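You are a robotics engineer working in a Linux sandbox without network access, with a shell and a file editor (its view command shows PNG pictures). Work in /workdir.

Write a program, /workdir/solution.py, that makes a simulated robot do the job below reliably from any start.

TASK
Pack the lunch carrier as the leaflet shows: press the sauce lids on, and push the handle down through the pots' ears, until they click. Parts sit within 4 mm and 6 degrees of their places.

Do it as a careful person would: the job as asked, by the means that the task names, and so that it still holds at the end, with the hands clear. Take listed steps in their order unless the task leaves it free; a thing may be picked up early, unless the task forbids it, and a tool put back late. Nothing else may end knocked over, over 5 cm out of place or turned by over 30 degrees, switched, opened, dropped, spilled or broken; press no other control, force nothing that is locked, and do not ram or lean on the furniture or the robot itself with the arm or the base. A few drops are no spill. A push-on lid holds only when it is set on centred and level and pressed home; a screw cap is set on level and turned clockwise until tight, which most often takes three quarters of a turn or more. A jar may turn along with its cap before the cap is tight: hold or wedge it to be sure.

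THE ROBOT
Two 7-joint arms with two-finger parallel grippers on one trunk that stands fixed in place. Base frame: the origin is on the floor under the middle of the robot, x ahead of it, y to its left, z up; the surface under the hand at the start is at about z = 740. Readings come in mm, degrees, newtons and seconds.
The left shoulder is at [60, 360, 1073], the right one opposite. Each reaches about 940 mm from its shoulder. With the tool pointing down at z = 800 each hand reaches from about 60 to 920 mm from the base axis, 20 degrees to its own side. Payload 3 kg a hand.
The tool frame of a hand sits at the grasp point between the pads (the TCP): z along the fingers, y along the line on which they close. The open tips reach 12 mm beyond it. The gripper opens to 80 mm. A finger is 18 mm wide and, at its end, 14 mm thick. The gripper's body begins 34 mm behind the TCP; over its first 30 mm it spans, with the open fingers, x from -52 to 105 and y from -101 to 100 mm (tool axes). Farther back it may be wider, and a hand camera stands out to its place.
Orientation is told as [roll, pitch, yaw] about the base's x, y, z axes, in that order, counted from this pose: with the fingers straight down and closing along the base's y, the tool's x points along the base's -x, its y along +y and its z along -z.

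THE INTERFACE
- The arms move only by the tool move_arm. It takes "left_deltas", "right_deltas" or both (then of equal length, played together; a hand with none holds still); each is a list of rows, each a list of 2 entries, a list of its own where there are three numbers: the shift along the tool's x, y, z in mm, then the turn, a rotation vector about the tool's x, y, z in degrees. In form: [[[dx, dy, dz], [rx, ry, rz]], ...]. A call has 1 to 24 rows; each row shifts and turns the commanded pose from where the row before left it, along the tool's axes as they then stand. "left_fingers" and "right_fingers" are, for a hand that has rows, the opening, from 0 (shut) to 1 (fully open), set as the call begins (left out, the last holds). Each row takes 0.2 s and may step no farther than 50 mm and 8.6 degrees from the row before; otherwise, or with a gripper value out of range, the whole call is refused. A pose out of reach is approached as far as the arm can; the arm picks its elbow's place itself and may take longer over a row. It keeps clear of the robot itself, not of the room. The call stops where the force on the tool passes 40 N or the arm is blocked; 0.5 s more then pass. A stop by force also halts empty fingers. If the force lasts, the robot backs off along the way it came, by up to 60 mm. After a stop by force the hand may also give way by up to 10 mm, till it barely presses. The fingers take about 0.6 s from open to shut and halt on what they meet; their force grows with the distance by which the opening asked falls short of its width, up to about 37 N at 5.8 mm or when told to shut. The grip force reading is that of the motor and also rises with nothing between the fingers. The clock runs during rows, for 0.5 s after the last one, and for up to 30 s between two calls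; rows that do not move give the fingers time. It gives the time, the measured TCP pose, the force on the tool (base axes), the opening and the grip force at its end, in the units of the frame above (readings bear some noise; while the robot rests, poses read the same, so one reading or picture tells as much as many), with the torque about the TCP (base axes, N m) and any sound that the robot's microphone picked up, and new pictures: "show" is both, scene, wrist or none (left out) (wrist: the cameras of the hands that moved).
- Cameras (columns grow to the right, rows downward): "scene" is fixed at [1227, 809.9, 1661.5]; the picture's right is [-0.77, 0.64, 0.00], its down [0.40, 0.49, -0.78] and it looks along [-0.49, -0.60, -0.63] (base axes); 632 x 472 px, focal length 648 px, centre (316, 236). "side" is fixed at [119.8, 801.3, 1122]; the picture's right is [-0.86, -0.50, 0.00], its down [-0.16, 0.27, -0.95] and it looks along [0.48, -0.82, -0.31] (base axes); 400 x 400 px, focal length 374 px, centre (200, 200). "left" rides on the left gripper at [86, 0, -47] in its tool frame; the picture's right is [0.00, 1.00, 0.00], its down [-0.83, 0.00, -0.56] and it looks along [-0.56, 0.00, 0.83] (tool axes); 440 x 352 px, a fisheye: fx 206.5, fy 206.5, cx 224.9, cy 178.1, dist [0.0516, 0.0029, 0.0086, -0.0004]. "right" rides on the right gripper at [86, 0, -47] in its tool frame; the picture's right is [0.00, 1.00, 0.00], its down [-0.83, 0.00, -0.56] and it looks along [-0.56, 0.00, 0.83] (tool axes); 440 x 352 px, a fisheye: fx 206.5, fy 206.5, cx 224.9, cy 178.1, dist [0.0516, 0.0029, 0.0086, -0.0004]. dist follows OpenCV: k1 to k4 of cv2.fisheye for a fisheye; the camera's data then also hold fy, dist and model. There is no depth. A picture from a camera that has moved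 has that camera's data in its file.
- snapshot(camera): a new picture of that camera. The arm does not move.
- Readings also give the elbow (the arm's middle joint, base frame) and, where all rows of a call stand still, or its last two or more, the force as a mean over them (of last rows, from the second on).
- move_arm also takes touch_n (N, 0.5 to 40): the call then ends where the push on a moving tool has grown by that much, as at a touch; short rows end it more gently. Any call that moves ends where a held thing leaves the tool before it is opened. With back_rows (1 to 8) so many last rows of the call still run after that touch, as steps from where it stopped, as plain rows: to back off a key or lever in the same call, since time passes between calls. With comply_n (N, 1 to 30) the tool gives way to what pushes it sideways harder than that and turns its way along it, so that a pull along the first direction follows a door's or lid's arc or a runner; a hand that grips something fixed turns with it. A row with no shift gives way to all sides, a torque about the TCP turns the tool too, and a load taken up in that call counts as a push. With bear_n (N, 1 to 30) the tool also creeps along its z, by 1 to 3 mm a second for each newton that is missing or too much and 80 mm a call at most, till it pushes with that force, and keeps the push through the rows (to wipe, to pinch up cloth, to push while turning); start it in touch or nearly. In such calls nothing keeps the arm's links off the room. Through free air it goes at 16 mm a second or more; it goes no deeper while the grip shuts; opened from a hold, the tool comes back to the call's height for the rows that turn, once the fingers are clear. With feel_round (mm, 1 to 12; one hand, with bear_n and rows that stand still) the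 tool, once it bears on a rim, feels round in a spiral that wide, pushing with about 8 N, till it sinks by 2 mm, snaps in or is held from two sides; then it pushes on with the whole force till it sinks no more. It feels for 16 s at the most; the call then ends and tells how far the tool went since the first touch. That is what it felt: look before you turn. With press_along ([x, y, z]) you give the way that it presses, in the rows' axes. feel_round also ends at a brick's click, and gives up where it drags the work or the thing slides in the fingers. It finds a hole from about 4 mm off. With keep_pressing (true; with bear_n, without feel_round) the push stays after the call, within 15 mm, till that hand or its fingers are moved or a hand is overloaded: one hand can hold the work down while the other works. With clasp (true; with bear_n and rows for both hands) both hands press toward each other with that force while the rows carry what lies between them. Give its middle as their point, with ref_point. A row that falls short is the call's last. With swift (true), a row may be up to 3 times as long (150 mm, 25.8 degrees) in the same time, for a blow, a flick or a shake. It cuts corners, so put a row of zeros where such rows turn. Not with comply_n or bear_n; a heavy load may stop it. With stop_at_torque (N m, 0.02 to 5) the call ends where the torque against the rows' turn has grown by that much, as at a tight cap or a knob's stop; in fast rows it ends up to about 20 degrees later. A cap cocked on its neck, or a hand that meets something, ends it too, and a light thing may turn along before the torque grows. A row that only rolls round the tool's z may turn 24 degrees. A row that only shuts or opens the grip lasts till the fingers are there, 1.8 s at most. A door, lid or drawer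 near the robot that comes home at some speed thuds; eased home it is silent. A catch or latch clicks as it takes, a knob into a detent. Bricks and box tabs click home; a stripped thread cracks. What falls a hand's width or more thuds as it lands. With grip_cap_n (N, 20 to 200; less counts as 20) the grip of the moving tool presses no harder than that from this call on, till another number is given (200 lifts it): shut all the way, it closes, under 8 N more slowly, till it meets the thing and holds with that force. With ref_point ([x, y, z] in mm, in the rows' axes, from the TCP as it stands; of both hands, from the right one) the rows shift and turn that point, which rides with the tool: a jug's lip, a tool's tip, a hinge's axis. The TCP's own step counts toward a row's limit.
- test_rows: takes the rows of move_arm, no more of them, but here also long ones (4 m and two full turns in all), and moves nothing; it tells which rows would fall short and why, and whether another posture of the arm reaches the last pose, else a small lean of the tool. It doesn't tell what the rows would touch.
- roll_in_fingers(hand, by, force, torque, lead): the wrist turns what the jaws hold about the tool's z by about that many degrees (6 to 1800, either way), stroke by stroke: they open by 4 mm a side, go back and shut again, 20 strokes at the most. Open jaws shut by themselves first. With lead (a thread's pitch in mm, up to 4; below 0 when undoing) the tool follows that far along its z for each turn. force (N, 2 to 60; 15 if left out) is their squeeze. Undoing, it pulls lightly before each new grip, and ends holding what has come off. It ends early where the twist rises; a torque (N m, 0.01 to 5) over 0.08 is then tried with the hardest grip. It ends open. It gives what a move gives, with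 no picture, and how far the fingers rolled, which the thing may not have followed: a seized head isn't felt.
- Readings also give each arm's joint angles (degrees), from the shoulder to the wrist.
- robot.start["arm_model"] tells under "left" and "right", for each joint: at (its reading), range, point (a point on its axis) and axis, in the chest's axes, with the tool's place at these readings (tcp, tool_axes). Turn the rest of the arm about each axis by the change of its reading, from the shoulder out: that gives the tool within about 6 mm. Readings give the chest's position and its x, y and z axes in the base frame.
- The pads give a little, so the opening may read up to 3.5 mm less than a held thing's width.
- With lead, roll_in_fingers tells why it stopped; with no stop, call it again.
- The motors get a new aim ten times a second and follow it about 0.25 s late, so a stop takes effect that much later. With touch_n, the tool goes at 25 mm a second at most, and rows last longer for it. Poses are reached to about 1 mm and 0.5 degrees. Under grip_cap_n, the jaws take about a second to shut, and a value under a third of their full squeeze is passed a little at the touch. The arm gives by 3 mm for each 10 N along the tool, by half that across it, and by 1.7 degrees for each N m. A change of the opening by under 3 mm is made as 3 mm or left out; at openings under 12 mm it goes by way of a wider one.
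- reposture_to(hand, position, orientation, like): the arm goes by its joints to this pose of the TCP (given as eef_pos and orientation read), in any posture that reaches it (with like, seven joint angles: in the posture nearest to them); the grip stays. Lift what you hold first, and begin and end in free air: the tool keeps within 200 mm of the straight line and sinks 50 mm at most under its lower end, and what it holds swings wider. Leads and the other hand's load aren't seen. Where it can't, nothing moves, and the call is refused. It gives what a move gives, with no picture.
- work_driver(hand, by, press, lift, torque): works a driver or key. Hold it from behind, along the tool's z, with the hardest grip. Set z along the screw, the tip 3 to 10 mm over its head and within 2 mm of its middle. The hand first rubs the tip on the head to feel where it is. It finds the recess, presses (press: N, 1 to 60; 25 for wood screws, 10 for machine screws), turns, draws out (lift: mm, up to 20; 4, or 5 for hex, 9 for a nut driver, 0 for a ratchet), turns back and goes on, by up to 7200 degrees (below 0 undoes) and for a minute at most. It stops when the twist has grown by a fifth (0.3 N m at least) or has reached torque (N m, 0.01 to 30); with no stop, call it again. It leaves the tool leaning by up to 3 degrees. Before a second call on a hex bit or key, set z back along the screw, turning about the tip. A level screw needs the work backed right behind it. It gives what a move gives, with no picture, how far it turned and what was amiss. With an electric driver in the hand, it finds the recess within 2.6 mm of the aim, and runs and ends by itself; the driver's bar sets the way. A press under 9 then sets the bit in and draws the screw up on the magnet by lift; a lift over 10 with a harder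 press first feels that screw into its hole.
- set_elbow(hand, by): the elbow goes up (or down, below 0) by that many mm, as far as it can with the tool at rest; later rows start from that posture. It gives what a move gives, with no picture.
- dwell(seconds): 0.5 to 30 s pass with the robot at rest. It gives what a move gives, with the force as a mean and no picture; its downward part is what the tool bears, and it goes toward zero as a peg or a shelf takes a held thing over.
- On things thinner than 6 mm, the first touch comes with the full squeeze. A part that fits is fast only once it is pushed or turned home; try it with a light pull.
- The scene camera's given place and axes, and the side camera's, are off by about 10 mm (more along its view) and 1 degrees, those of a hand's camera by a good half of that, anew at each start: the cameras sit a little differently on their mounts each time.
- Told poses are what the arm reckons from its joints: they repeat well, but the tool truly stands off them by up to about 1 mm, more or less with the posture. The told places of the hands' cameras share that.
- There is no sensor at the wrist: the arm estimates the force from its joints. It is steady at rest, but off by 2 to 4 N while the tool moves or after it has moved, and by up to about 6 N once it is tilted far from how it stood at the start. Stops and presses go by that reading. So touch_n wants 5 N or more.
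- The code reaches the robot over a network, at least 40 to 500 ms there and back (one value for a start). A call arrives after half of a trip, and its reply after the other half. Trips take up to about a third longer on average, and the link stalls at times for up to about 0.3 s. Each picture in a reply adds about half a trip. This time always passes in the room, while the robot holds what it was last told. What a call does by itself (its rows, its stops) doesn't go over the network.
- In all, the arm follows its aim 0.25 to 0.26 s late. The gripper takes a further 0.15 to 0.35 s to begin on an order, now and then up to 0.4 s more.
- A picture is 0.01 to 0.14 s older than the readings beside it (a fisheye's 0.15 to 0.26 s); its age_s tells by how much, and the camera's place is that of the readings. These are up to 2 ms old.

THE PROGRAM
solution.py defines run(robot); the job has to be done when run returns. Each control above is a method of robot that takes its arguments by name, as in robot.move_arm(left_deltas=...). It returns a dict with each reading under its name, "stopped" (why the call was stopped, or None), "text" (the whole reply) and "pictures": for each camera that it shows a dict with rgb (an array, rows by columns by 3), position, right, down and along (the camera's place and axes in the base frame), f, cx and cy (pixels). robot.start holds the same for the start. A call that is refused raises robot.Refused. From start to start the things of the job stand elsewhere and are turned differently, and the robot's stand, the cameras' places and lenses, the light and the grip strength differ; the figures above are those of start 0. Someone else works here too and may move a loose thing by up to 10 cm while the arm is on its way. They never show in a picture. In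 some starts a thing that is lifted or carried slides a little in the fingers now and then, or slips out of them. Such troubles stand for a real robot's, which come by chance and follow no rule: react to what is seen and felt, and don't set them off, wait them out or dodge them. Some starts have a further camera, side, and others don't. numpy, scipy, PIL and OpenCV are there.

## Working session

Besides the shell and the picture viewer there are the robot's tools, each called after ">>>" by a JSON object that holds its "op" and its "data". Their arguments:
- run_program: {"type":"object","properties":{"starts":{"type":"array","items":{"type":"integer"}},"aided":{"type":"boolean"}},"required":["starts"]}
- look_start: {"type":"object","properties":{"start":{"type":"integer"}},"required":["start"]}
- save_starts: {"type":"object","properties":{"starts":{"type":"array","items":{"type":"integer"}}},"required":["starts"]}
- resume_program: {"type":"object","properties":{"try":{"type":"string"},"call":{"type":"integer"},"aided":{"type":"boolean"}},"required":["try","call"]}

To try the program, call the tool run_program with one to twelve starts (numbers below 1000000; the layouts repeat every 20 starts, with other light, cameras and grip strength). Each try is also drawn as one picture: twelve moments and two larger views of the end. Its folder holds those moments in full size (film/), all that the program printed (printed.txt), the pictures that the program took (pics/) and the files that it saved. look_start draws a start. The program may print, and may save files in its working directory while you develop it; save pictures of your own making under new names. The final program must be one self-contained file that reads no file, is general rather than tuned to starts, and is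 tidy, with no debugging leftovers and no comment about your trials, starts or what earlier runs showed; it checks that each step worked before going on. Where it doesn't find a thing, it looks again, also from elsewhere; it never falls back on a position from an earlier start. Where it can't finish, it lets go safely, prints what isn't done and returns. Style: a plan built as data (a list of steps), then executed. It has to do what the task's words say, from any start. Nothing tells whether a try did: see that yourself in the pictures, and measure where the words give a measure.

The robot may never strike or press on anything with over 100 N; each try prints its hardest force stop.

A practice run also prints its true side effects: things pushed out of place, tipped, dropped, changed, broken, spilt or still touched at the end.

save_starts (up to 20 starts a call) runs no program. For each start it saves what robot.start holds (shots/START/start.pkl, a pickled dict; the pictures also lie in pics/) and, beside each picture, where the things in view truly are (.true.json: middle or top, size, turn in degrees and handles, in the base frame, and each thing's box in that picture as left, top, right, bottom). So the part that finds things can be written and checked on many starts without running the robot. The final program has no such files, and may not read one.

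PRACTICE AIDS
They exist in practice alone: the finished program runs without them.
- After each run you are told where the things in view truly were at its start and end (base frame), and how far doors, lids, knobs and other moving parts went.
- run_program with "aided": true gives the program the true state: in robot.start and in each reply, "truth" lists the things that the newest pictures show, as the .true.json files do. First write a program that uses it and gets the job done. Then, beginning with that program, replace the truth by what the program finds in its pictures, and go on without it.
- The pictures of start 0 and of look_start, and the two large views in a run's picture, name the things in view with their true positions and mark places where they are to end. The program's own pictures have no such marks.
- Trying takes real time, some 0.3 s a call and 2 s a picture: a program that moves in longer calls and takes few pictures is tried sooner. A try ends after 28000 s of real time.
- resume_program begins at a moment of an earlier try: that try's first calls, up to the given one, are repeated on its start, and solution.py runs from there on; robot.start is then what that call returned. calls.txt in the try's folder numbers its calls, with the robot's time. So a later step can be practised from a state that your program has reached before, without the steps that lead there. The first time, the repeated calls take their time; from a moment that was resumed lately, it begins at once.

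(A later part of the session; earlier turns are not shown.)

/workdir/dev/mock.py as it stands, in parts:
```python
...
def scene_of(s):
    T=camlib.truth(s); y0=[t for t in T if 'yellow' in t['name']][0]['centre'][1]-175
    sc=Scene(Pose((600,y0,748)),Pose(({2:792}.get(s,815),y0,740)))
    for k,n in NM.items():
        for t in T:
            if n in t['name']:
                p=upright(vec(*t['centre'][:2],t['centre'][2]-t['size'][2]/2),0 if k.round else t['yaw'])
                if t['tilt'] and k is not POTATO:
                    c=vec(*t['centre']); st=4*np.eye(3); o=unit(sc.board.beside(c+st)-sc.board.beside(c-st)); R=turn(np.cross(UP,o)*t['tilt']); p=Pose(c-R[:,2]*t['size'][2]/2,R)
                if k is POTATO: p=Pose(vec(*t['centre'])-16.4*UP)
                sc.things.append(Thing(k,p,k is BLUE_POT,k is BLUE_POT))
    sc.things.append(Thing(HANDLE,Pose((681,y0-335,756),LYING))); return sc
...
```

View /workdir/v/a.png

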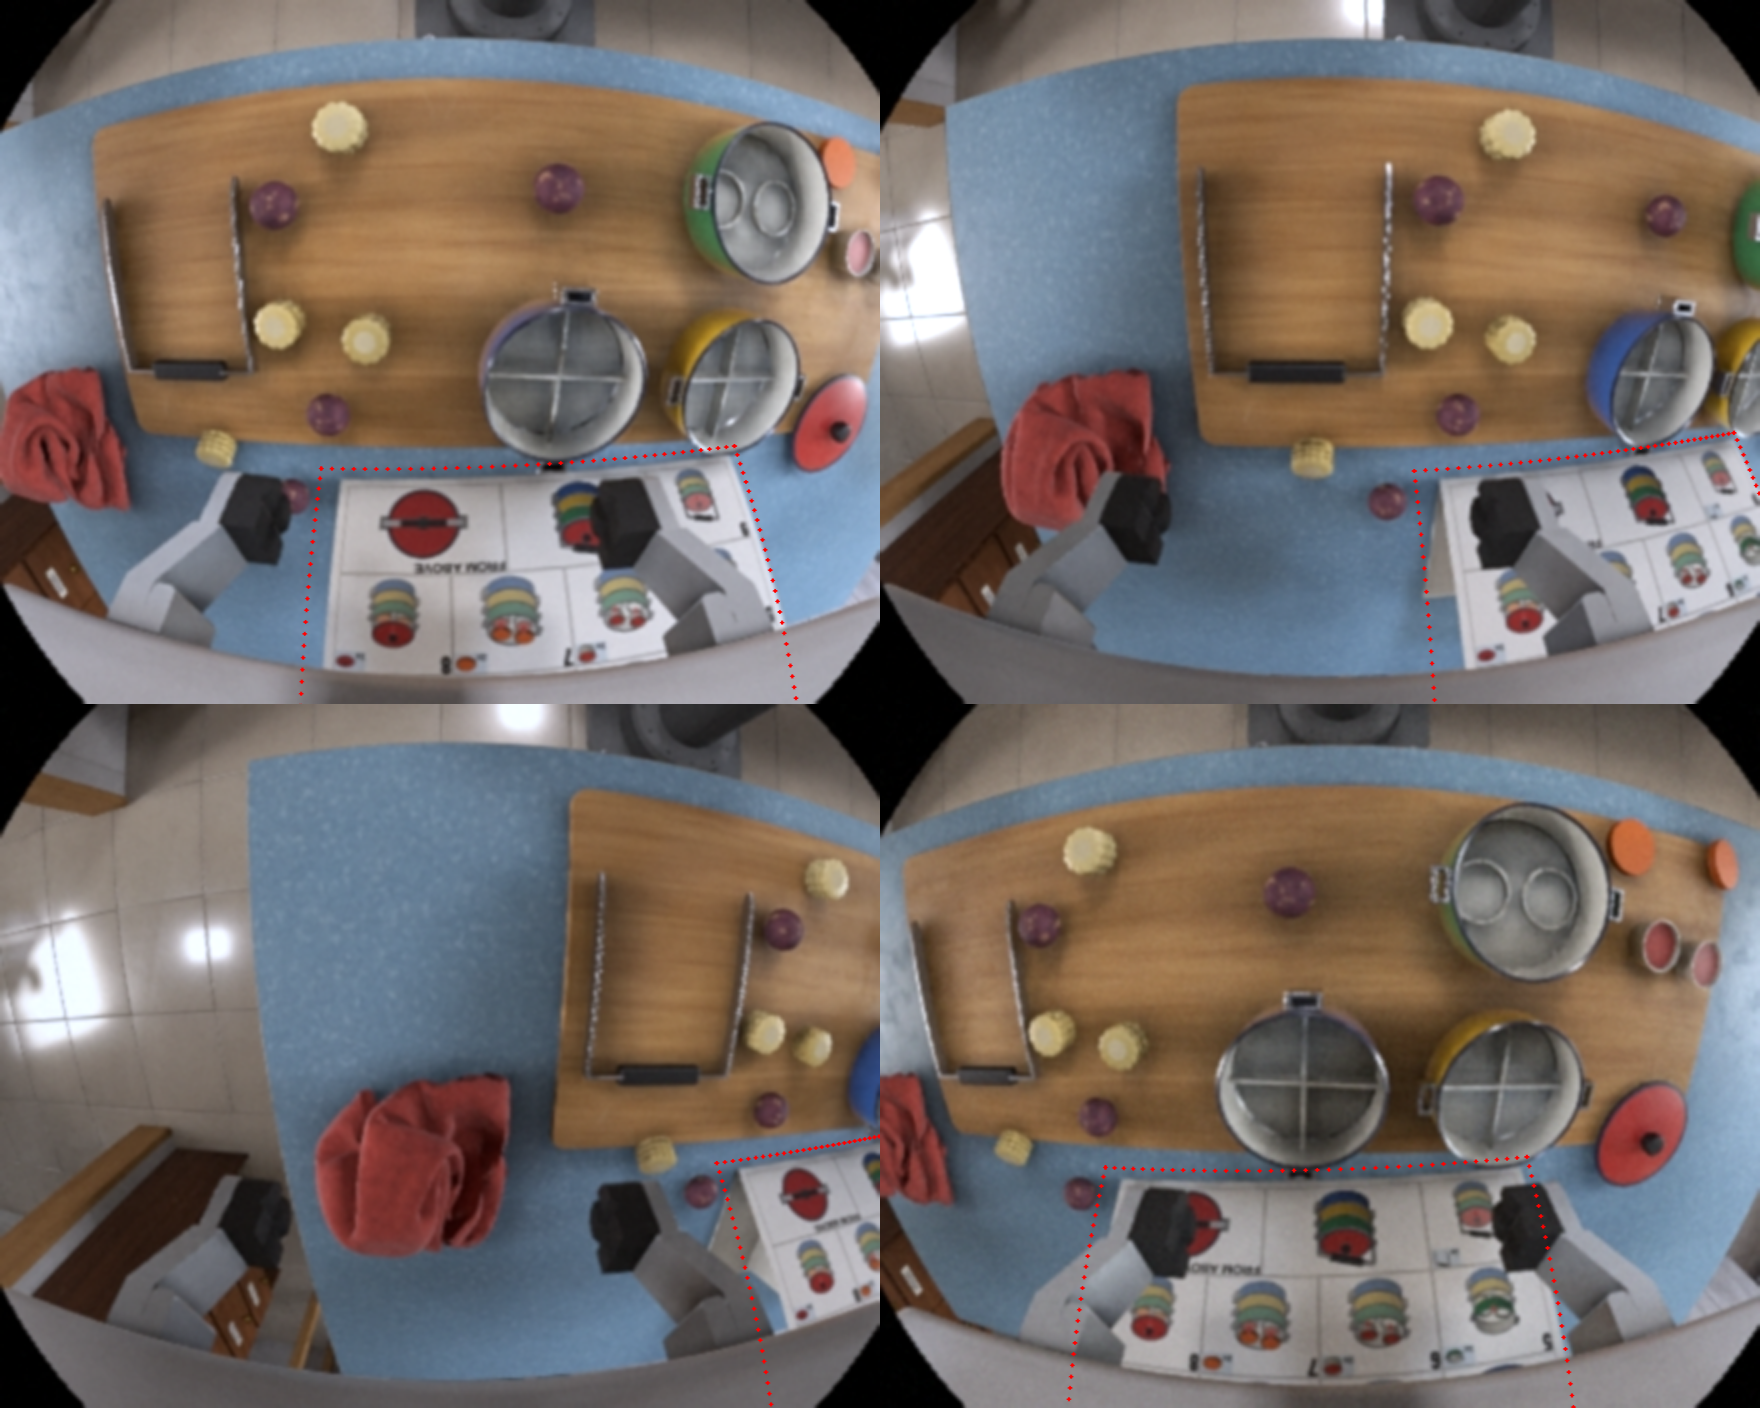

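```bash
cd /workdir/dev; sed -i 's/Pose(({2:792}.get(s,815),y0,740))/upright((819,-42,740),2) if s==2 else Pose((830,y0,740))/' mock.py; (python3 mock.py 2 1 3 4 5 6 7 9 10 | grep -v packed | cut -c1-250 > /tmp/m1 &  python3 mock.py 11 12 13 14 15 16 17 18 19 | grep -v packed | cut -c1-250 > /tmp/m2; wait); cat /tmp/m1 /tmp/m2 | uniq
```

```text
2 11s sim 667 calls 325 poR52/7 poR56/7 poR58/7 poR88/7 yeR8/0 coR51/7 coR54/7 coR55/7 coR71/14 grR5/0 saL28/5 saL30/10 liL39/0 liL47/0 reL11/0 haR26/55 []
1 11s sim 663 calls 326 poR52/7 poR56/7 poR55/7 poR66/7 yeR5/0 coR49/7 coR52/7 coR53/7 coR61/7 grR2/0 saR31/10 saL28/10 liL39/0 liL44/0 reL12/0 haR26/55 []
3 12s sim 654 calls 324 poR55/7 poR56/7 poR55/7 poR65/7 yeR5/0 coR49/7 coR52/7 coR53/7 coR56/7 grR2/0 saL31/5 saL30/10 liL35/0 liL38/0 reL12/0 haR26/55 []
4 11s sim 664 calls 328 poR53/7 poR55/7 poR55/7 poR65/7 yeR4/0 coR49/7 coR52/7 coR53/7 coR56/7 grR2/0 saR29/5 saL30/5 liR38/0 liL36/0 reL13/0 haR26/55 []
5 11s sim 657 calls 325 poR51/7 poR55/7 poR55/7 poR68/7 yeR5/0 coR49/7 coR52/7 coR52/7 coR57/7 grR3/0 saR28/10 saL32/5 liL37/0 liL41/0 reL13/0 haR26/55 ['reach[ 640. -180.  895.]', 'reach[ 640. -180.  896.]', 'reach[ 640. -180.  898.]', 'reach[ 640. 
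6 12s sim 652 calls 325 poR49/7 poR55/7 poR55/7 poR61/7 yeR5/0 coR49/7 coR52/7 coR53/7 coR56/7 grR3/0 saR31/10 saL31/5 liL37/0 liL41/0 reL14/0 haR26/55 ['reach[ 640. -180.  895.]', 'reach[ 640. -180.  896.]', 'reach[ 640. -180.  898.]', 'reach[ 640. 
7 12s sim 658 calls 326 poR53/7 poR57/7 poR56/7 poR67/7 yeR7/0 coR50/7 coR53/7 coR53/7 coR57/7 grR3/0 saL29/5 saL28/5 liL36/0 liL36/0 reL8/0 haR26/55 ['reach[ 454. -310.  836.]', 'reach[ 455. -309.  859.]', 'reach[ 456. -308.  881.]', 'reach[ 457. -3
9 12s sim 668 calls 326 poR51/7 poR55/7 poR57/7 poR66/7 yeR7/0 coR49/7 coR52/7 coR54/7 coR57/7 grR3/0 saL26/5 saL27/10 liL32/0 liL36/0 reL9/0 haR26/55 []
10 12s sim 687 calls 341 poR50/7 poR54/7 poR54/7 poR62/7 yeR4/0 coR49/7 coR52/7 coR53/7 coR59/7 grR2/0 saR28/5 saR33/5 liR35/0 liL43/0 reL6/0 reR7/0 haR27/55 ['reach[ 640. -170.  967.]', 'reach[ 640. -170.  982.]', 'reach[ 640. -170.  996.]', 'reach[
11 11s sim 679 calls 339 poR50/7 poR54/7 poR55/7 poR72/7 yeR4/0 coR49/7 coR52/7 coR53/7 coR57/7 grR2/0 saR28/10 saR33/5 liR34/0 liR37/0 reL8/0 reR7/0 haR27/55 ['reach[ 455. -431.  859.]']
12 11s sim 670 calls 328 poR54/7 poR57/7 poR56/7 poR63/7 yeR7/0 coR50/7 coR53/7 coR53/7 coR57/7 grR3/0 saL30/5 saL29/10 liL35/0 liR46/0 reL9/0 haR26/55 []
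13 11s sim 668 calls 327 poR51/7 poR56/7 poR54/7 poR66/7 yeR5/0 coR49/7 coR52/7 coR53/7 coR56/7 grR3/0 saR29/10 saL31/10 liR39/0 liL36/0 reL17/0 haR26/55 []
14 11s sim 664 calls 324 poR52/7 poR55/7 poR57/7 poR61/7 yeR6/0 coR49/7 coR52/7 coR53/7 coR56/7 grR4/0 saL26/5 saL28/10 liL34/0 liL42/0 reL11/0 haR26/55 ['reach[ 455. -336.  836.]', 'reach[ 456. -335.  859.]', 'reach[ 457. -334.  881.]', 'reach[ 458.
15 11s sim 668 calls 328 poR53/7 poR56/7 poR56/7 poR61/7 yeR7/0 coR50/7 coR53/7 coR53/7 coR63/7 grR3/0 saL30/5 saL30/10 liL35/0 liR46/0 reL9/0 haR26/55 []
16 12s sim 663 calls 327 poR53/7 poR56/7 poR56/7 poR62/7 yeR7/0 coR50/7 coR53/7 coR53/7 coR57/7 grR3/0 saL29/5 saL28/5 liL35/0 liR39/0 reL12/0 haR26/55 ['reach[ 458. -330.  859.]']
17 11s sim 672 calls 327 poR49/7 poR54/7 poR57/7 poR60/7 yeR4/0 coR49/7 coR52/7 coR53/7 coR63/7 grR2/0 saR27/10 saL31/10 liR37/0 liR36/0 reL14/0 haR26/55 ['reach[ 606. -202.  991.]']
18 11s sim 655 calls 324 poR55/7 poR57/7 poR56/7 poR67/7 yeR7/0 coR50/7 coR52/7 coR53/7 coR57/7 grR3/0 saL30/5 saL29/10 liL35/0 liL36/0 reL10/0 haR26/55 []
19 12s sim 681 calls 338 poR53/7 poR55/7 poR54/7 poR97/14 yeR4/0 coR49/7 coR52/7 coR52/7 coR55/7 grR2/0 saR29/10 saR32/5 liR35/0 liR37/0 reL7/0 reR7/0 haR28/55 []
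```

>>> {"op": "run_program", "data": {"starts": [101,102,103,105,106,107,108,109,110,111,114,119], "aided": true}}

```text
start 101: the program ran to its end; ended at 728 s after 382 calls; force stops 0; side effects: none; picture: runs/015_start101/film.png
truly, at the start (base frame, mm): blue carrier pot middle [640.0, -100.0, 773.0], turned -90.0 degrees; yellow carrier pot middle [683.0, 75.0, 773.0], turned -90.0 degrees; green carrier pot middle [469.0, 10.0, 773.0], turned 89.0 degrees; red carrier lid middle [751.0, 260.0, 763.0], turned 180.0 degrees; boiled potato middle [816.0, -444.0, 756.0], turned -4.0 degrees; corn cob slice middle [779.0, -367.0, 753.0], turned -13.0 degrees; boiled potato middle [718.0, -294.0, 764.0], turned -40.0 degrees; corn cob slice middle [550.0, -280.0, 761.0], turned 88.0 degrees; boiled potato middle [647.0, -225.0, 764.0], turned 10.0 degrees; corn cob slice middle [499.0, -195.0, 761.0], turned 28.0 degrees; boiled potato middle [646.0, -293.0, 764.0], turned 60.0 degrees; corn cob slice middle [491.0, -324.0, 761.0], turned 170.0 degrees; chilli sauce cup middle [526.0, 342.0, 759.0], turned -164.0 degrees; chilli sauce cup middle [560.0, 210.0, 762.0], turned -90.0 degrees; sauce cup lid middle [447.0, 331.0, 749.0], turned -49.0 degrees; sauce cup lid middle [629.0, 331.0, 752.0], turned 11.0 degrees
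truly, at the end (base frame, mm): blue carrier pot middle [641.0, -100.0, 773.0], turned -90.0 degrees; yellow carrier pot middle [640.0, -101.0, 818.0], turned -90.0 degrees; green carrier pot middle [640.0, -101.0, 863.0], turned 92.0 degrees; red carrier lid middle [639.0, -101.0, 898.0], turned 152.0 degrees; boiled potato middle [668.0, -128.0, 769.0], turned -5.0 degrees; corn cob slice middle [666.0, -128.0, 811.0], turned 30.0 degrees; boiled potato middle [611.0, -128.0, 769.0], turned -129.0 degrees; corn cob slice middle [667.0, -74.0, 811.0], turned 89.0 degrees; boiled potato middle [667.0, -73.0, 769.0], turned -35.0 degrees; corn cob slice middle [615.0, -74.0, 811.0], turned 119.0 degrees; boiled potato middle [611.0, -73.0, 769.0], turned 150.0 degrees; corn cob slice middle [612.0, -127.0, 811.0], turned 125.0 degrees; chilli sauce cup middle [640.0, -71.0, 857.0], turned 171.0 degrees; chilli sauce cup middle [641.0, -133.0, 857.0], turned -133.0 degrees; sauce cup lid middle [640.0, -71.0, 870.0], turned -77.0 degrees; sauce cup lid middle [641.0, -133.0, 870.0], turned 14.0 degrees
The lunch carrier is packed.

start 102: the program ran to its end; ended at 1311 s after 691 calls; force stops 0; side effects: none; picture: runs/015_start102/film.png
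truly, at the start (base frame, mm): blue carrier pot middle [678.0, -46.0, 773.0], turned 178.0 degrees; yellow carrier pot middle [682.0, 124.0, 773.0], turned -90.0 degrees; green carrier pot middle [521.0, 124.0, 773.0], turned -90.0 degrees; red carrier lid middle [752.0, 321.0, 763.0], turned 107.0 degrees; boiled potato middle [536.0, -275.0, 764.0], turned 166.0 degrees; corn cob slice middle [647.0, -204.0, 761.0], turned 160.0 degrees; boiled potato middle [717.0, -245.0, 764.0], turned -40.0 degrees; corn cob slice middle [633.0, -279.0, 761.0], turned 178.0 degrees; boiled potato middle [528.0, -55.0, 764.0], turned -2.0 degrees; corn cob slice middle [481.0, -220.0, 761.0], turned 91.0 degrees; boiled potato middle [818.0, -301.0, 756.0], turned -87.0 degrees; corn cob slice middle [763.0, -373.0, 759.0], turned 21.0 degrees; chilli sauce cup middle [560.0, 334.0, 762.0], turned -90.0 degrees; chilli sauce cup middle [549.0, 268.0, 762.0], turned 86.0 degrees; sauce cup lid middle [456.0, 371.0, 751.0], turned 2.0 degrees; sauce cup lid middle [464.0, 242.0, 752.0], turned -178.0 degrees
truly, at the end (base frame, mm): blue carrier pot middle [676.0, -40.0, 773.0], turned 178.0 degrees; yellow carrier pot middle [682.0, 124.0, 773.0], turned -90.0 degrees; green carrier pot middle [521.0, 124.0, 773.0], turned -90.0 degrees; red carrier lid middle [752.0, 321.0, 763.0], turned 107.0 degrees; boiled potato middle [704.0, -12.0, 769.0], turned 119.0 degrees; corn cob slice middle [647.0, -204.0, 761.0], turned 160.0 degrees; boiled potato middle [702.0, -69.0, 769.0], turned -27.0 degrees; corn cob slice middle [633.0, -279.0, 761.0], turned 178.0 degrees; boiled potato middle [650.0, -6.0, 769.0], turned 20.0 degrees; corn cob slice middle [481.0, -219.0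, 761.0], turned 91.0 degrees; boiled potato middle [577.0, -138.0, 764.0], turned -123.0 degrees; corn cob slice middle [764.0, -373.0, 759.0], turned 20.0 degrees; chilli sauce cup middle [560.0, 334.0, 762.0], turned -90.0 degrees; chilli sauce cup middle [549.0, 268.0, 762.0], turned 86.0 degrees; sauce cup lid middle [456.0, 372.0, 751.0], turned 2.0 degrees; sauce cup lid middle [464.0, 243.0, 752.0], turned -178.0 degrees
a potato into each quarter of the blue pot: the right hand did not arrive: stopped in row 3 (right hand): the held thing left the tool; the commanded pose is now the measured one
a potato into each quarter of the blue pot: the potato does not go down to its place
a potato into each quarter of the blue pot: the potato does not go down to its place
a potato into each quarter of the blue pot: the potato does not go down to its place
a potato into each quarter of the blue pot: the potato does not go down to its place
a potato into each quarter of the blue pot: the potato does not go down to its place
a potato into each quarter of the blue pot: the potato does not go down to its place
a potato into each quarter of the blue pot: the potato does not go down to its place
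Not done: a potato into each quarter of the blue pot; the yellow pot onto the blue one; a corn slice into each quarter of the yellow pot; the green pot onto the yellow one; a sauce cup into each ring of the green pot; a lid pressed onto each sauce cup; the red lid onto the green pot; the handle pushed down through the ears. Reason: dev time limit.

start 103: the program ran to its end; ended at 1197 s after 650 calls; force stops 0; side effects: none; picture: runs/015_start103/film.png
truly, at the start (base frame, mm): blue carrier pot middle [640.0, -100.0, 773.0], turned -90.0 degrees; yellow carrier pot middle [683.0, 75.0, 773.0], turned -90.0 degrees; green carrier pot middle [470.0, -44.0, 773.0], turned -69.0 degrees; red carrier lid middle [748.0, 314.0, 763.0], turned 178.0 degrees; boiled potato middle [718.0, -226.0, 764.0], turned -90.0 degrees; corn cob slice middle [560.0, -225.0, 761.0], turned -90.0 degrees; boiled potato middle [718.0, -294.0, 764.0], turned -40.0 degrees; corn cob slice middle [649.0, -302.0, 761.0], turned -10.0 degrees; boiled potato middle [647.0, -225.0, 764.0], turned 10.0 degrees; corn cob slice middle [488.0, -225.0, 761.0], turned -90.0 degrees; boiled potato middle [805.0, -379.0, 756.0], turned 154.0 degrees; corn cob slice middle [555.0, -312.0, 761.0], turned -28.0 degrees; chilli sauce cup middle [458.0, 343.0, 758.0], turned 43.0 degrees; chilli sauce cup middle [556.0, 272.0, 762.0], turned -28.0 degrees; sauce cup lid middle [521.0, 103.0, 752.0], turned 145.0 degrees; sauce cup lid middle [485.0, 210.0, 752.0], turned -90.0 degrees
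truly, at the end (base frame, mm): blue carrier pot middle [640.0, -96.0, 773.0], turned -89.0 degrees; yellow carrier pot middle [639.0, -94.0, 818.0], turned -86.0 degrees; green carrier pot middle [640.0, -94.0, 863.0], turned -85.0 degrees; red carrier lid middle [641.0, -94.0, 898.0], turned 124.0 degrees; boiled potato middle [612.0, -122.0, 769.0], turned -164.0 degrees; corn cob slice middle [612.0, -70.0, 811.0], turned 18.0 degrees; boiled potato middle [612.0, -68.0, 769.0], turned 51.0 degrees; corn cob slice middle [668.0, -119.0, 811.0], turned 37.0 degrees; boiled potato middle [666.0, -67.0, 769.0], turned -4.0 degrees; corn cob slice middle [664.0, -65.0, 811.0], turned -101.0 degrees; boiled potato middle [666.0, -121.0, 769.0], turned 139.0 degrees; corn cob slice middle [615.0, -121.0, 811.0], turned -69.0 degrees; chilli sauce cup middle [639.0, -64.0, 857.0], turned 48.0 degrees; chilli sauce cup middle [643.0, -124.0, 857.0], turned -70.0 degrees; sauce cup lid middle [643.0, -124.0, 870.0], turned 166.0 degrees; sauce cup lid middle [639.0, -64.0, 870.0], turned -99.0 degrees
the handle pushed down through the ears: the handle does not go down to its place
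the handle pushed down through the ears: the handle does not go down to its place
the handle pushed down through the ears: the handle does not go down to its place
The lunch carrier is packed.

start 105: the program ran to its end; ended at 1317 s after 650 calls; force stops 0; side effects: none; picture: runs/015_start105/film.png
truly, at the start (base frame, mm): blue carrier pot middle [640.0, -150.0, 773.0], turned -90.0 degrees; yellow carrier pot middle [683.0, 25.0, 773.0], turned -90.0 degrees; green carrier pot middle [522.0, 25.0, 773.0], turned -90.0 degrees; red carrier lid middle [709.0, 261.0, 763.0], turned 79.0 degrees; boiled potato middle [821.0, -419.0, 756.0], turned 61.0 degrees; corn cob slice middle [560.0, -275.0, 761.0], turned -90.0 degrees; boiled potato middle [718.0, -344.0, 764.0], turned -40.0 degrees; corn cob slice middle [497.0, -334.0, 761.0], turned 28.0 degrees; boiled potato middle [647.0, -275.0, 764.0], turned 10.0 degrees; corn cob slice middle [494.0, -248.0, 761.0], turned 14.0 degrees; boiled potato middle [565.0, -332.0, 764.0], turned 88.0 degrees; corn cob slice middle [467.0, -444.0, 761.0], turned -114.0 degrees; chilli sauce cup middle [553.0, 299.0, 754.0], turned 54.0 degrees; chilli sauce cup middle [560.0, 160.0, 762.0], turned -90.0 degrees; sauce cup lid middle [472.0, 260.0, 752.0], turned 18.0 degrees; sauce cup lid middle [485.0, 160.0, 752.0], turned -90.0 degrees
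truly, at the end (base frame, mm): blue carrier pot middle [644.0, -149.0, 773.0], turned -90.0 degrees; yellow carrier pot middle [683.0, 25.0, 773.0], turned -90.0 degrees; green carrier pot middle [522.0, 25.0, 773.0], turned -90.0 degrees; red carrier lid middle [709.0, 261.0, 763.0], turned 79.0 degrees; boiled potato middle [703.0, -337.0, 764.0], turned 132.0 degrees; corn cob slice middle [560.0, -275.0, 761.0], turned -90.0 degrees; boiled potato middle [623.0, -170.0, 769.0], turned -136.0 degrees; corn cob slice middle [497.0, -334.0, 761.0], turned 28.0 degrees; boiled potato middle [672.0, -121.0, 769.0], turned -35.0 degrees; corn cob slice middle [494.0, -248.0, 761.0], turned 14.0 degrees; boiled potato middle [617.0, -120.0, 769.0], turned 104.0 degrees; corn cob slice middle [467.0, -444.0, 761.0], turned -114.0 degrees; chilli sauce cup middle [553.0, 299.0, 754.0], turned 54.0 degrees; chilli sauce cup middle [560.0, 160.0, 762.0], turned -90.0 degrees; sauce cup lid middle [472.0, 260.0, 752.0], turned 18.0 degrees; sauce cup lid middle [485.0, 160.0, 752.0], turned -90.0 degrees
a potato into each quarter of the blue pot: the right hand did not arrive: stopped in row 4 (right hand): the held thing left the tool; the commanded pose is now the measured one
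a potato into each quarter of the blue pot: the potato does not go down to its place
a potato into each quarter of the blue pot: the potato does not go down to its place
a potato into each quarter of the blue pot: the potato does not go down to its place
a potato into each quarter of the blue pot: the potato does not go down to its place
a potato into each quarter of the blue pot: the potato does not go down to its place
a potato into each quarter of the blue pot: the potato does not go down to its place
a potato into each quarter of the blue pot: the potato does not go down to its place
Not done: a potato into each quarter of the blue pot; the yellow pot onto the blue one; a corn slice into each quarter of the yellow pot; the green pot onto the yellow one; a sauce cup into each ring of the green pot; a lid pressed onto each sauce cup; the red lid onto the green pot; the handle pushed down through the ears. Reason: dev time limit.

start 106: the program ran to its end; ended at 1262 s after 697 calls; force stops 0; side effects: none; picture: runs/015_start106/film.png
truly, at the start (base frame, mm): blue carrier pot middle [640.0, -150.0, 773.0], turned -90.0 degrees; yellow carrier pot middle [683.0, 25.0, 773.0], turned -90.0 degrees; green carrier pot middle [522.0, 25.0, 773.0], turned -90.0 degrees; red carrier lid middle [745.0, 205.0, 763.0], turned -107.0 degrees; boiled potato middle [718.0, -276.0, 764.0], turned -90.0 degrees; corn cob slice middle [560.0, -275.0, 761.0], turned -90.0 degrees; boiled potato middle [627.0, -363.0, 764.0], turned 32.0 degrees; corn cob slice middle [705.0, -368.0, 761.0], turned -173.0 degrees; boiled potato middle [647.0, -275.0, 764.0], turned 10.0 degrees; corn cob slice middle [546.0, -369.0, 761.0], turned -136.0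 degrees; boiled potato middle [459.0, -426.0, 764.0], turned -172.0 degrees; corn cob slice middle [509.0, -298.0, 761.0], turned 87.0 degrees; chilli sauce cup middle [560.0, 235.0, 762.0], turned -90.0 degrees; chilli sauce cup middle [618.0, 159.0, 762.0], turned 61.0 degrees; sauce cup lid middle [485.0, 235.0, 752.0], turned -90.0 degrees; sauce cup lid middle [485.0, 160.0, 752.0], turned -90.0 degrees
truly, at the end (base frame, mm): blue carrier pot middle [633.0, -135.0, 773.0], turned -90.0 degrees; yellow carrier pot middle [633.0, -134.0, 818.0], turned -90.0 degrees; green carrier pot middle [522.0, 25.0, 773.0], turned -90.0 degrees; red carrier lid middle [745.0, 205.0, 763.0], turned -107.0 degrees; boiled potato middle [605.0, -162.0, 769.0], turned 179.0 degrees; corn cob slice middle [611.0, -94.0, 816.0], turned 52.0 degrees; boiled potato middle [661.0, -108.0, 769.0], turned 16.0 degrees; corn cob slice middle [705.0, -368.0, 761.0], turned -173.0 degrees; boiled potato middle [660.0, -162.0, 769.0], turned -127.0 degrees; corn cob slice middle [600.0, -346.0, 761.0], turned 165.0 degrees; boiled potato middle [605.0, -108.0, 769.0], turned -52.0 degrees; corn cob slice middle [497.0, -296.0, 761.0], turned 62.0 degrees; chilli sauce cup middle [560.0, 235.0, 762.0], turned -90.0 degrees; chilli sauce cup middle [618.0, 159.0, 762.0], turned 61.0 degrees; sauce cup lid middle [485.0, 235.0, 752.0], turned -90.0 degrees; sauce cup lid middle [485.0, 160.0, 752.0], turned -90.0 degrees
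a corn slice into each quarter of the yellow pot: the right hand did not arrive: stopped in row 2 (right hand): the held thing left the tool; the commanded pose is now the measured one
a corn slice into each quarter of the yellow pot: the corn slice does not go down to its place
a corn slice into each quarter of the yellow pot: the corn slice does not go down to its place
a corn slice into each quarter of the yellow pot: the corn slice does not go down to its place
a corn slice into each quarter of the yellow pot: the corn slice does not go down to its place
a corn slice into each quarter of the yellow pot: the corn slice does not go down to its place
a corn slice into each quarter of the yellow pot: the corn slice does not go down to its place
Not done: a corn slice into each quarter of the yellow pot; the green pot onto the yellow one; a sauce cup into each ring of the green pot; a lid pressed onto each sauce cup; the red lid onto the green pot; the handle pushed down through the ears. Reason: dev time limit.

start 107: the program ran to its end; ended at 573 s after 262 calls; force stops 0; side effects: none; picture: runs/015_start107/film.png
truly, at the start (base frame, mm): blue carrier pot middle [640.0, -50.0, 773.0], turned -90.0 degrees; yellow carrier pot middle [683.0, 125.0, 773.0], turned -90.0 degrees; green carrier pot middle [474.0, 105.0, 773.0], turned -100.0 degrees; red carrier lid middle [694.0, 331.0, 763.0], turned -160.0 degrees; boiled potato middle [746.0, -219.0, 764.0], turned 153.0 degrees; corn cob slice middle [560.0, -175.0, 761.0], turned -90.0 degrees; boiled potato middle [776.0, -390.0, 757.0], turned -25.0 degrees; corn cob slice middle [560.0, -243.0, 761.0], turned -90.0 degrees; boiled potato middle [647.0, -175.0, 764.0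], turned 10.0 degrees; corn cob slice middle [462.0, -144.0, 761.0], turned -42.0 degrees; boiled potato middle [646.0, -243.0, 764.0], turned 60.0 degrees; corn cob slice middle [460.0, -306.0, 761.0], turned -98.0 degrees; chilli sauce cup middle [476.0, 399.0, 754.0], turned 2.0 degrees; chilli sauce cup middle [568.0, 293.0, 762.0], turned -19.0 degrees; sauce cup lid middle [485.0, 335.0, 752.0], turned -90.0 degrees; sauce cup lid middle [485.0, 260.0, 752.0], turned -90.0 degrees
truly, at the end (base frame, mm): blue carrier pot middle [642.0, -51.0, 773.0], turned -90.0 degrees; yellow carrier pot middle [683.0, 125.0, 773.0], turned -90.0 degrees; green carrier pot middle [474.0, 105.0, 773.0], turned -100.0 degrees; red carrier lid middle [694.0, 331.0, 763.0], turned -160.0 degrees; boiled potato middle [746.0, -219.0, 764.0], turned 153.0 degrees; corn cob slice middle [560.0, -175.0, 761.0], turned -90.0 degrees; boiled potato middle [776.0, -390.0, 757.0], turned -25.0 degrees; corn cob slice middle [560.0, -243.0, 761.0], turned -90.0 degrees; boiled potato middle [672.0, -19.0, 769.0], turned -34.0 degrees; corn cob slice middle [462.0, -144.0, 761.0], turned -42.0 degrees; boiled potato middle [612.0, -22.0, 769.0], turned 150.0 degrees; corn cob slice middle [460.0, -306.0, 761.0], turned -98.0 degrees; chilli sauce cup middle [476.0, 399.0, 754.0], turned 2.0 degrees; chilli sauce cup middle [568.0, 293.0, 762.0], turned -19.0 degrees; sauce cup lid middle [485.0, 335.0, 752.0], turned -90.0 degrees; sauce cup lid middle [485.0, 260.0, 752.0], turned -90.0 degrees
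a potato into each quarter of the blue pot: no hand can get at a potato
a potato into each quarter of the blue pot: no hand can get at a potato
a potato into each quarter of the blue pot: no hand can get at a potato
a potato into each quarter of the blue pot: no hand can get at a potato
a potato into each quarter of the blue pot: no hand can get at a potato
a potato into each quarter of the blue pot: no hand can get at a potato
a potato into each quarter of the blue pot: no hand can get at a potato
a potato into each quarter of the blue pot: no hand can get at a potato
a potato into each quarter of the blue pot: no hand can get at a potato
a potato into each quarter of the blue pot: no hand can get at a potato
a potato into each quarter of the blue pot: no hand can get at a potato
a potato into each quarter of the blue pot: no hand can get at a potato
a potato into each quarter of the blue pot: no hand can get at a potato
a potato into each quarter of the blue pot: no hand can get at a potato
Not done: a potato into each quarter of the blue pot; the yellow pot onto the blue one; a corn slice into each quarter of the yellow pot; the green pot onto the yellow one; a sauce cup into each ring of the green pot; a lid pressed onto each sauce cup; the red lid onto the green pot; the handle pushed down through the ears. Reason: no hand can get at a potato.

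start 108: the program ran to its end; ended at 1278 s after 699 calls; force stops 0; side effects: none; picture: runs/015_start108/film.png
truly, at the start (base frame, mm): blue carrier pot middle [642.0, -269.0, 773.0], turned -90.0 degrees; yellow carrier pot middle [684.0, -94.0, 773.0], turned -90.0 degrees; green carrier pot middle [523.0, -95.0, 773.0], turned -90.0 degrees; red carrier lid middle [733.0, 157.0, 763.0], turned -47.0 degrees; boiled potato middle [785.0, -578.0, 756.0], turned 69.0 degrees; corn cob slice middle [563.0, -394.0, 761.0], turned -90.0 degrees; boiled potato middle [698.0, -479.0, 764.0], turned 116.0 degrees; corn cob slice middle [727.0, -392.0, 761.0], turned 64.0 degrees; boiled potato middle [531.0, -239.0, 764.0], turned 81.0 degrees; corn cob slice middle [491.0, -395.0, 761.0], turned -90.0 degrees; boiled potato middle [631.0, -466.0, 764.0], turned 39.0 degrees; corn cob slice middle [473.0, -504.0, 761.0], turned 179.0 degrees; chilli sauce cup middle [559.0, 116.0, 762.0], turned -90.0 degrees; chilli sauce cup middle [560.0, 41.0, 762.0], turned -90.0 degrees; sauce cup lid middle [477.0, 179.0, 749.0], turned 42.0 degrees; sauce cup lid middle [484.0, 86.0, 752.0], turned 132.0 degrees
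truly, at the end (base frame, mm): blue carrier pot middle [639.0, -255.0, 773.0], turned -89.0 degrees; yellow carrier pot middle [640.0, -254.0, 818.0], turned -89.0 degrees; green carrier pot middle [641.0, -254.0, 863.0], turned -88.0 degrees; red carrier lid middle [643.0, -254.0, 898.0], turned -135.0 degrees; boiled potato middle [612.0, -230.0, 769.0], turned -169.0 degrees; corn cob slice middle [669.0, -281.0, 811.0], turned 1.0 degrees; boiled potato middle [614.0, -283.0, 769.0], turned 73.0 degrees; corn cob slice middle [613.0, -227.0, 811.0], turned 31.0 degrees; boiled potato middle [667.0, -228.0, 769.0], turned 97.0 degrees; corn cob slice middle [617.0, -285.0, 811.0], turned -104.0 degrees; boiled potato middle [667.0, -282.0, 769.0], turned 174.0 degrees; corn cob slice middle [670.0, -227.0, 811.0], turned -138.0 degrees; chilli sauce cup middle [641.0, -224.0, 857.0], turned -59.0 degrees; chilli sauce cup middle [643.0, -282.0, 857.0], turned -120.0 degrees; sauce cup lid middle [641.0, -224.0, 870.0], turned 45.0 degrees; sauce cup lid middle [643.0, -282.0, 870.0], turned 121.0 degrees
a corn slice into each quarter of the yellow pot: the fingers missed the corn slice
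a corn slice into each quarter of the yellow pot: the corn slice has slipped
the handle pushed down through the ears: the handle can't be made out from near
the handle pushed down through the ears: the handle can't be made out from near
the handle pushed down through the ears: the handle can't be made out from near
the handle pushed down through the ears: the handle can't be made out from near
the handle pushed down through the ears: the handle can't be made out from near
Not done: the handle pushed down through the ears. Reason: dev time limit.

start 109: the program ran to its end; ended at 1156 s after 613 calls; force stops 0; side effects: none; picture: runs/015_start109/film.png
truly, at the start (base frame, mm): blue carrier pot middle [606.0, -58.0, 773.0], turned -170.0 degrees; yellow carrier pot middle [683.0, 125.0, 773.0], turned -90.0 degrees; green carrier pot middle [522.0, 125.0, 773.0], turned -90.0 degrees; red carrier lid middle [755.0, 330.0, 763.0], turned 67.0 degrees; boiled potato middle [825.0, -345.0, 757.0], turned 170.0 degrees; corn cob slice middle [560.0, -175.0, 761.0], turned -90.0 degrees; boiled potato middle [674.0, -245.0, 764.0], turned -86.0 degrees; corn cob slice middle [751.0, -178.0, 761.0], turned -25.0 degrees; boiled potato middle [647.0, -175.0, 764.0], turned 10.0 degrees; corn cob slice middle [475.0, -174.0, 761.0], turned -157.0 degrees; boiled potato middle [598.0, -249.0, 764.0], turned 11.0 degrees; corn cob slice middle [540.0, -235.0, 761.0], turned 2.0 degrees; chilli sauce cup middle [560.0, 335.0, 762.0], turned -90.0 degrees; chilli sauce cup middle [573.0, 273.0, 762.0], turned -78.0 degrees; sauce cup lid middle [454.0, 397.0, 749.0], turned 85.0 degrees; sauce cup lid middle [475.0, 259.0, 752.0], turned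 -145.0 degrees
truly, at the end (base frame, mm): blue carrier pot middle [614.0, -64.0, 773.0], turned -170.0 degrees; yellow carrier pot middle [613.0, -65.0, 818.0], turned -171.0 degrees; green carrier pot middle [522.0, 125.0, 773.0], turned -90.0 degrees; red carrier lid middle [755.0, 330.0, 763.0], turned 67.0 degrees; boiled potato middle [599.0, -94.0, 769.0], turned 30.0 degrees; corn cob slice middle [576.0, -41.0, 811.0], turned -9.0 degrees; boiled potato middle [645.0, -85.0, 769.0], turned -46.0 degrees; corn cob slice middle [751.0, -178.0, 761.0], turned -25.0 degrees; corn cob slice middle [646.0, -88.0, 811.0], turned -57.0 degrees; boiled potato middle [636.0, -32.0, 769.0], turned 66.0 degrees; corn cob slice middle [637.0, -35.0, 811.0], turned -20.0 degrees; chilli sauce cup middle [560.0, 335.0, 762.0], turned -90.0 degrees; chilli sauce cup middle [573.0, 273.0, 762.0], turned -78.0 degrees; sauce cup lid middle [454.0, 397.0, 749.0], turned 85.0 degrees; sauce cup lid middle [475.0, 259.0, 752.0], turned -145.0 degrees; carrier handle middle [600.0, -385.0, 755.0], turned -90.0 degrees
a potato into each quarter of the blue pot: the potato does not go down to its place
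the yellow pot onto the blue one: the yellow pot does not go down to its place
a corn slice into each quarter of the yellow pot: the fingers missed the corn slice
a corn slice into each quarter of the yellow pot: the corn slice can't be made out from near
a corn slice into each quarter of the yellow pot: the corn slice can't be made out from near
a corn slice into each quarter of the yellow pot: the corn slice is not where it was seen
a corn slice into each quarter of the yellow pot: the corn slice is not where it was seen
a corn slice into each quarter of the yellow pot: the corn slice is not where it was seen
a corn slice into each quarter of the yellow pot: the corn slice is not where it was seen
a corn slice into each quarter of the yellow pot: the corn slice is not where it was seen
a corn slice into each quarter of the yellow pot: the fingers missed the corn slice
a corn slice into each quarter of the yellow pot: the fingers missed the corn slice
a corn slice into each quarter of the yellow pot: the fingers missed the corn slice
a corn slice into each quarter of the yellow pot: the corn slice can't be made out from near
Not done: a corn slice into each quarter of the yellow pot; the green pot onto the yellow one; a sauce cup into each ring of the green pot; a lid pressed onto each sauce cup; the red lid onto the green pot; the handle pushed down through the ears. Reason: the corn slice can't be made out from near.

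start 110: the program ran to its end; ended at 989 s after 475 calls; force stops 0; side effects: none; picture: runs/015_start110/film.png
truly, at the start (base frame, mm): blue carrier pot middle [640.0, -200.0, 773.0], turned -90.0 degrees; yellow carrier pot middle [683.0, -25.0, 773.0], turned -90.0 degrees; green carrier pot middle [522.0, -25.0, 773.0], turned -90.0 degrees; red carrier lid middle [679.0, 193.0, 763.0], turned 164.0 degrees; boiled potato middle [747.0, -292.0, 764.0], turned 57.0 degrees; corn cob slice middle [602.0, -405.0, 761.0], turned 102.0 degrees; boiled potato middle [669.0, -358.0, 764.0], turned -1.0 degrees; corn cob slice middle [755.0, -525.0, 761.0], turned -168.0 degrees; boiled potato middle [583.0, -323.0, 764.0], turned -37.0 degrees; corn cob slice middle [469.0, -458.0, 761.0], turned -6.0 degrees; boiled potato middle [485.0, -298.0, 764.0], turned 9.0 degrees; corn cob slice middle [488.0, -366.0, 761.0], turned -21.0 degrees; chilli sauce cup middle [560.0, 185.0, 762.0], turned -90.0 degrees; chilli sauce cup middle [560.0, 110.0, 762.0], turned -90.0 degrees; sauce cup lid middle [478.0, 234.0, 751.0], turned 72.0 degrees; sauce cup lid middle [468.0, 148.0, 752.0], turned -66.0 degrees
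truly, at the end (base frame, mm): blue carrier pot middle [641.0, -199.0, 773.0], turned -90.0 degrees; yellow carrier pot middle [642.0, -197.0, 818.0], turned -91.0 degrees; green carrier pot middle [522.0, -25.0, 773.0], turned -90.0 degrees; red carrier lid middle [679.0, 193.0, 763.0], turned 164.0 degrees; boiled potato middle [667.0, -226.0, 769.0], turned 56.0 degrees; corn cob slice middle [668.0, -171.0, 811.0], turned 74.0 degrees; boiled potato middle [614.0, -226.0, 769.0], turned -46.0 degrees; corn cob slice middle [616.0, -228.0, 811.0], turned 131.0 degrees; boiled potato middle [669.0, -172.0, 769.0], turned -52.0 degrees; corn cob slice middle [615.0, -169.0, 811.0], turned 128.0 degrees; boiled potato middle [612.0, -171.0, 769.0], turned 84.0 degrees; corn cob slice middle [500.0, -173.0, 761.0], turned -46.0 degrees; chilli sauce cup middle [560.0, 185.0, 762.0], turned -90.0 degrees; chilli sauce cup middle [560.0, 110.0, 762.0], turned -90.0 degrees; sauce cup lid middle [478.0, 235.0, 751.0], turned 72.0 degrees; sauce cup lid middle [468.0, 148.0, 752.0], turned -66.0 degrees
a corn slice into each quarter of the yellow pot: the corn slice does not go down to its place
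a corn slice into each quarter of the yellow pot: the fingers missed the corn slice
a corn slice into each quarter of the yellow pot: the fingers missed the corn slice
a corn slice into each quarter of the yellow pot: the corn slice can't be made out from near
a corn slice into each quarter of the yellow pot: the corn slice can't be made out from near
a corn slice into each quarter of the yellow pot: the corn slice can't be made out from near
a corn slice into each quarter of the yellow pot: the corn slice can't be made out from near
a corn slice into each quarter of the yellow pot: the corn slice can't be made out from near
a corn slice into each quarter of the yellow pot: the corn slice can't be made out from near
a corn slice into each quarter of the yellow pot: the corn slice can't be made out from near
a corn slice into each quarter of the yellow pot: the corn slice can't be made out from near
a corn slice into each quarter of the yellow pot: the fingers missed the corn slice
Not done: a corn slice into each quarter of the yellow pot; the green pot onto the yellow one; a sauce cup into each ring of the green pot; a lid pressed onto each sauce cup; the red lid onto the green pot; the handle pushed down through the ears. Reason: the fingers missed the corn slice.

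start 111: the program ran to its end; ended at 1289 s after 606 calls; force stops 0; side effects: none; picture: runs/015_start111/film.png
truly, at the start (base frame, mm): blue carrier pot middle [640.0, -200.0, 773.0], turned -90.0 degrees; yellow carrier pot middle [683.0, -25.0, 773.0], turned -90.0 degrees; green carrier pot middle [522.0, -25.0, 773.0], turned -90.0 degrees; red carrier lid middle [754.0, 202.0, 763.0], turned -117.0 degrees; boiled potato middle [818.0, -463.0, 756.0], turned -31.0 degrees; corn cob slice middle [576.0, -355.0, 761.0], turned -82.0 degrees; boiled potato middle [582.0, -419.0, 764.0], turned -62.0 degrees; corn cob slice middle [470.0, -511.0, 761.0], turned -129.0 degrees; boiled potato middle [647.0, -325.0, 764.0], turned 10.0 degrees; corn cob slice middle [488.0, -325.0, 761.0], turned -90.0 degrees; boiled potato middle [646.0, -393.0, 764.0], turned 60.0 degrees; corn cob slice middle [461.0, -433.0, 761.0], turned 103.0 degrees; chilli sauce cup middle [560.0, 185.0, 762.0], turned -90.0 degrees; chilli sauce cup middle [560.0, 110.0, 762.0], turned -90.0 degrees; sauce cup lid middle [485.0, 185.0, 752.0], turned -90.0 degrees; sauce cup lid middle [485.0, 110.0, 752.0], turned -90.0 degrees
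truly, at the end (base frame, mm): blue carrier pot middle [638.0, -189.0, 773.0], turned -88.0 degrees; yellow carrier pot middle [637.0, -188.0, 818.0], turned -87.0 degrees; green carrier pot middle [522.0, -25.0, 773.0], turned -90.0 degrees; red carrier lid middle [754.0, 202.0, 763.0], turned -117.0 degrees; boiled potato middle [666.0, -216.0, 769.0], turned -90.0 degrees; corn cob slice middle [612.0, -149.0, 816.0], turned 42.0 degrees; boiled potato middle [613.0, -216.0, 769.0], turned -83.0 degrees; corn cob slice middle [574.0, -372.0, 761.0], turned -105.0 degrees; boiled potato middle [665.0, -161.0, 769.0], turned -3.0 degrees; corn cob slice middle [488.0, -325.0, 761.0], turned -90.0 degrees; boiled potato middle [610.0, -163.0, 769.0], turned 136.0 degrees; corn cob slice middle [472.0, -222.0, 761.0], turned 118.0 degrees; chilli sauce cup middle [560.0, 185.0, 762.0], turned -90.0 degrees; chilli sauce cup middle [560.0, 110.0, 762.0], turned -90.0 degrees; sauce cup lid middle [485.0, 185.0, 752.0], turned -90.0 degrees; sauce cup lid middle [485.0, 110.0, 752.0], turned -90.0 degrees
a potato into each quarter of the blue pot: the fingers missed the potato
a corn slice into each quarter of the yellow pot: the right hand did not arrive: stopped in row 2 (right hand): the held thing left the tool; the commanded pose is now the measured one
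a corn slice into each quarter of the yellow pot: the corn slice does not go down to its place
a corn slice into each quarter of the yellow pot: the corn slice does not go down to its place
a corn slice into each quarter of the yellow pot: the corn slice does not go down to its place
a corn slice into each quarter of the yellow pot: the corn slice does not go down to its place
Not done: a corn slice into each quarter of the yellow pot; the green pot onto the yellow one; a sauce cup into each ring of the green pot; a lid pressed onto each sauce cup; the red lid onto the green pot; the handle pushed down through the ears. Reason: dev time limit.

start 114: the program ran to its end; ended at 893 s after 480 calls; force stops 0; side effects: none; picture: runs/015_start114/film.png
truly, at the start (base frame, mm): blue carrier pot middle [585.0, -46.0, 773.0], turned -178.0 degrees; yellow carrier pot middle [683.0, 125.0, 773.0], turned -90.0 degrees; green carrier pot middle [522.0, 125.0, 773.0], turned -90.0 degrees; red carrier lid middle [762.0, 328.0, 763.0], turned 102.0 degrees; boiled potato middle [718.0, -176.0, 764.0], turned -90.0 degrees; corn cob slice middle [461.0, -332.0, 761.0], turned 29.0 degrees; boiled potato middle [753.0, -291.0, 764.0], turned 50.0 degrees; corn cob slice middle [584.0, -239.0, 761.0], turned 169.0 degrees; boiled potato middle [647.0, -175.0, 764.0], turned 10.0 degrees; corn cob slice middle [488.0, -175.0, 761.0], turned -90.0 degrees; boiled potato middle [646.0, -242.0, 764.0], turned 60.0 degrees; corn cob slice middle [508.0, -262.0, 761.0], turned -176.0 degrees; chilli sauce cup middle [635.0, 351.0, 762.0], turned 81.0 degrees; chilli sauce cup middle [560.0, 260.0, 762.0], turned -90.0 degrees; sauce cup lid middle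 [447.0, 376.0, 750.0], turned -133.0 degrees; sauce cup lid middle [466.0, 253.0, 752.0], turned 96.0 degrees
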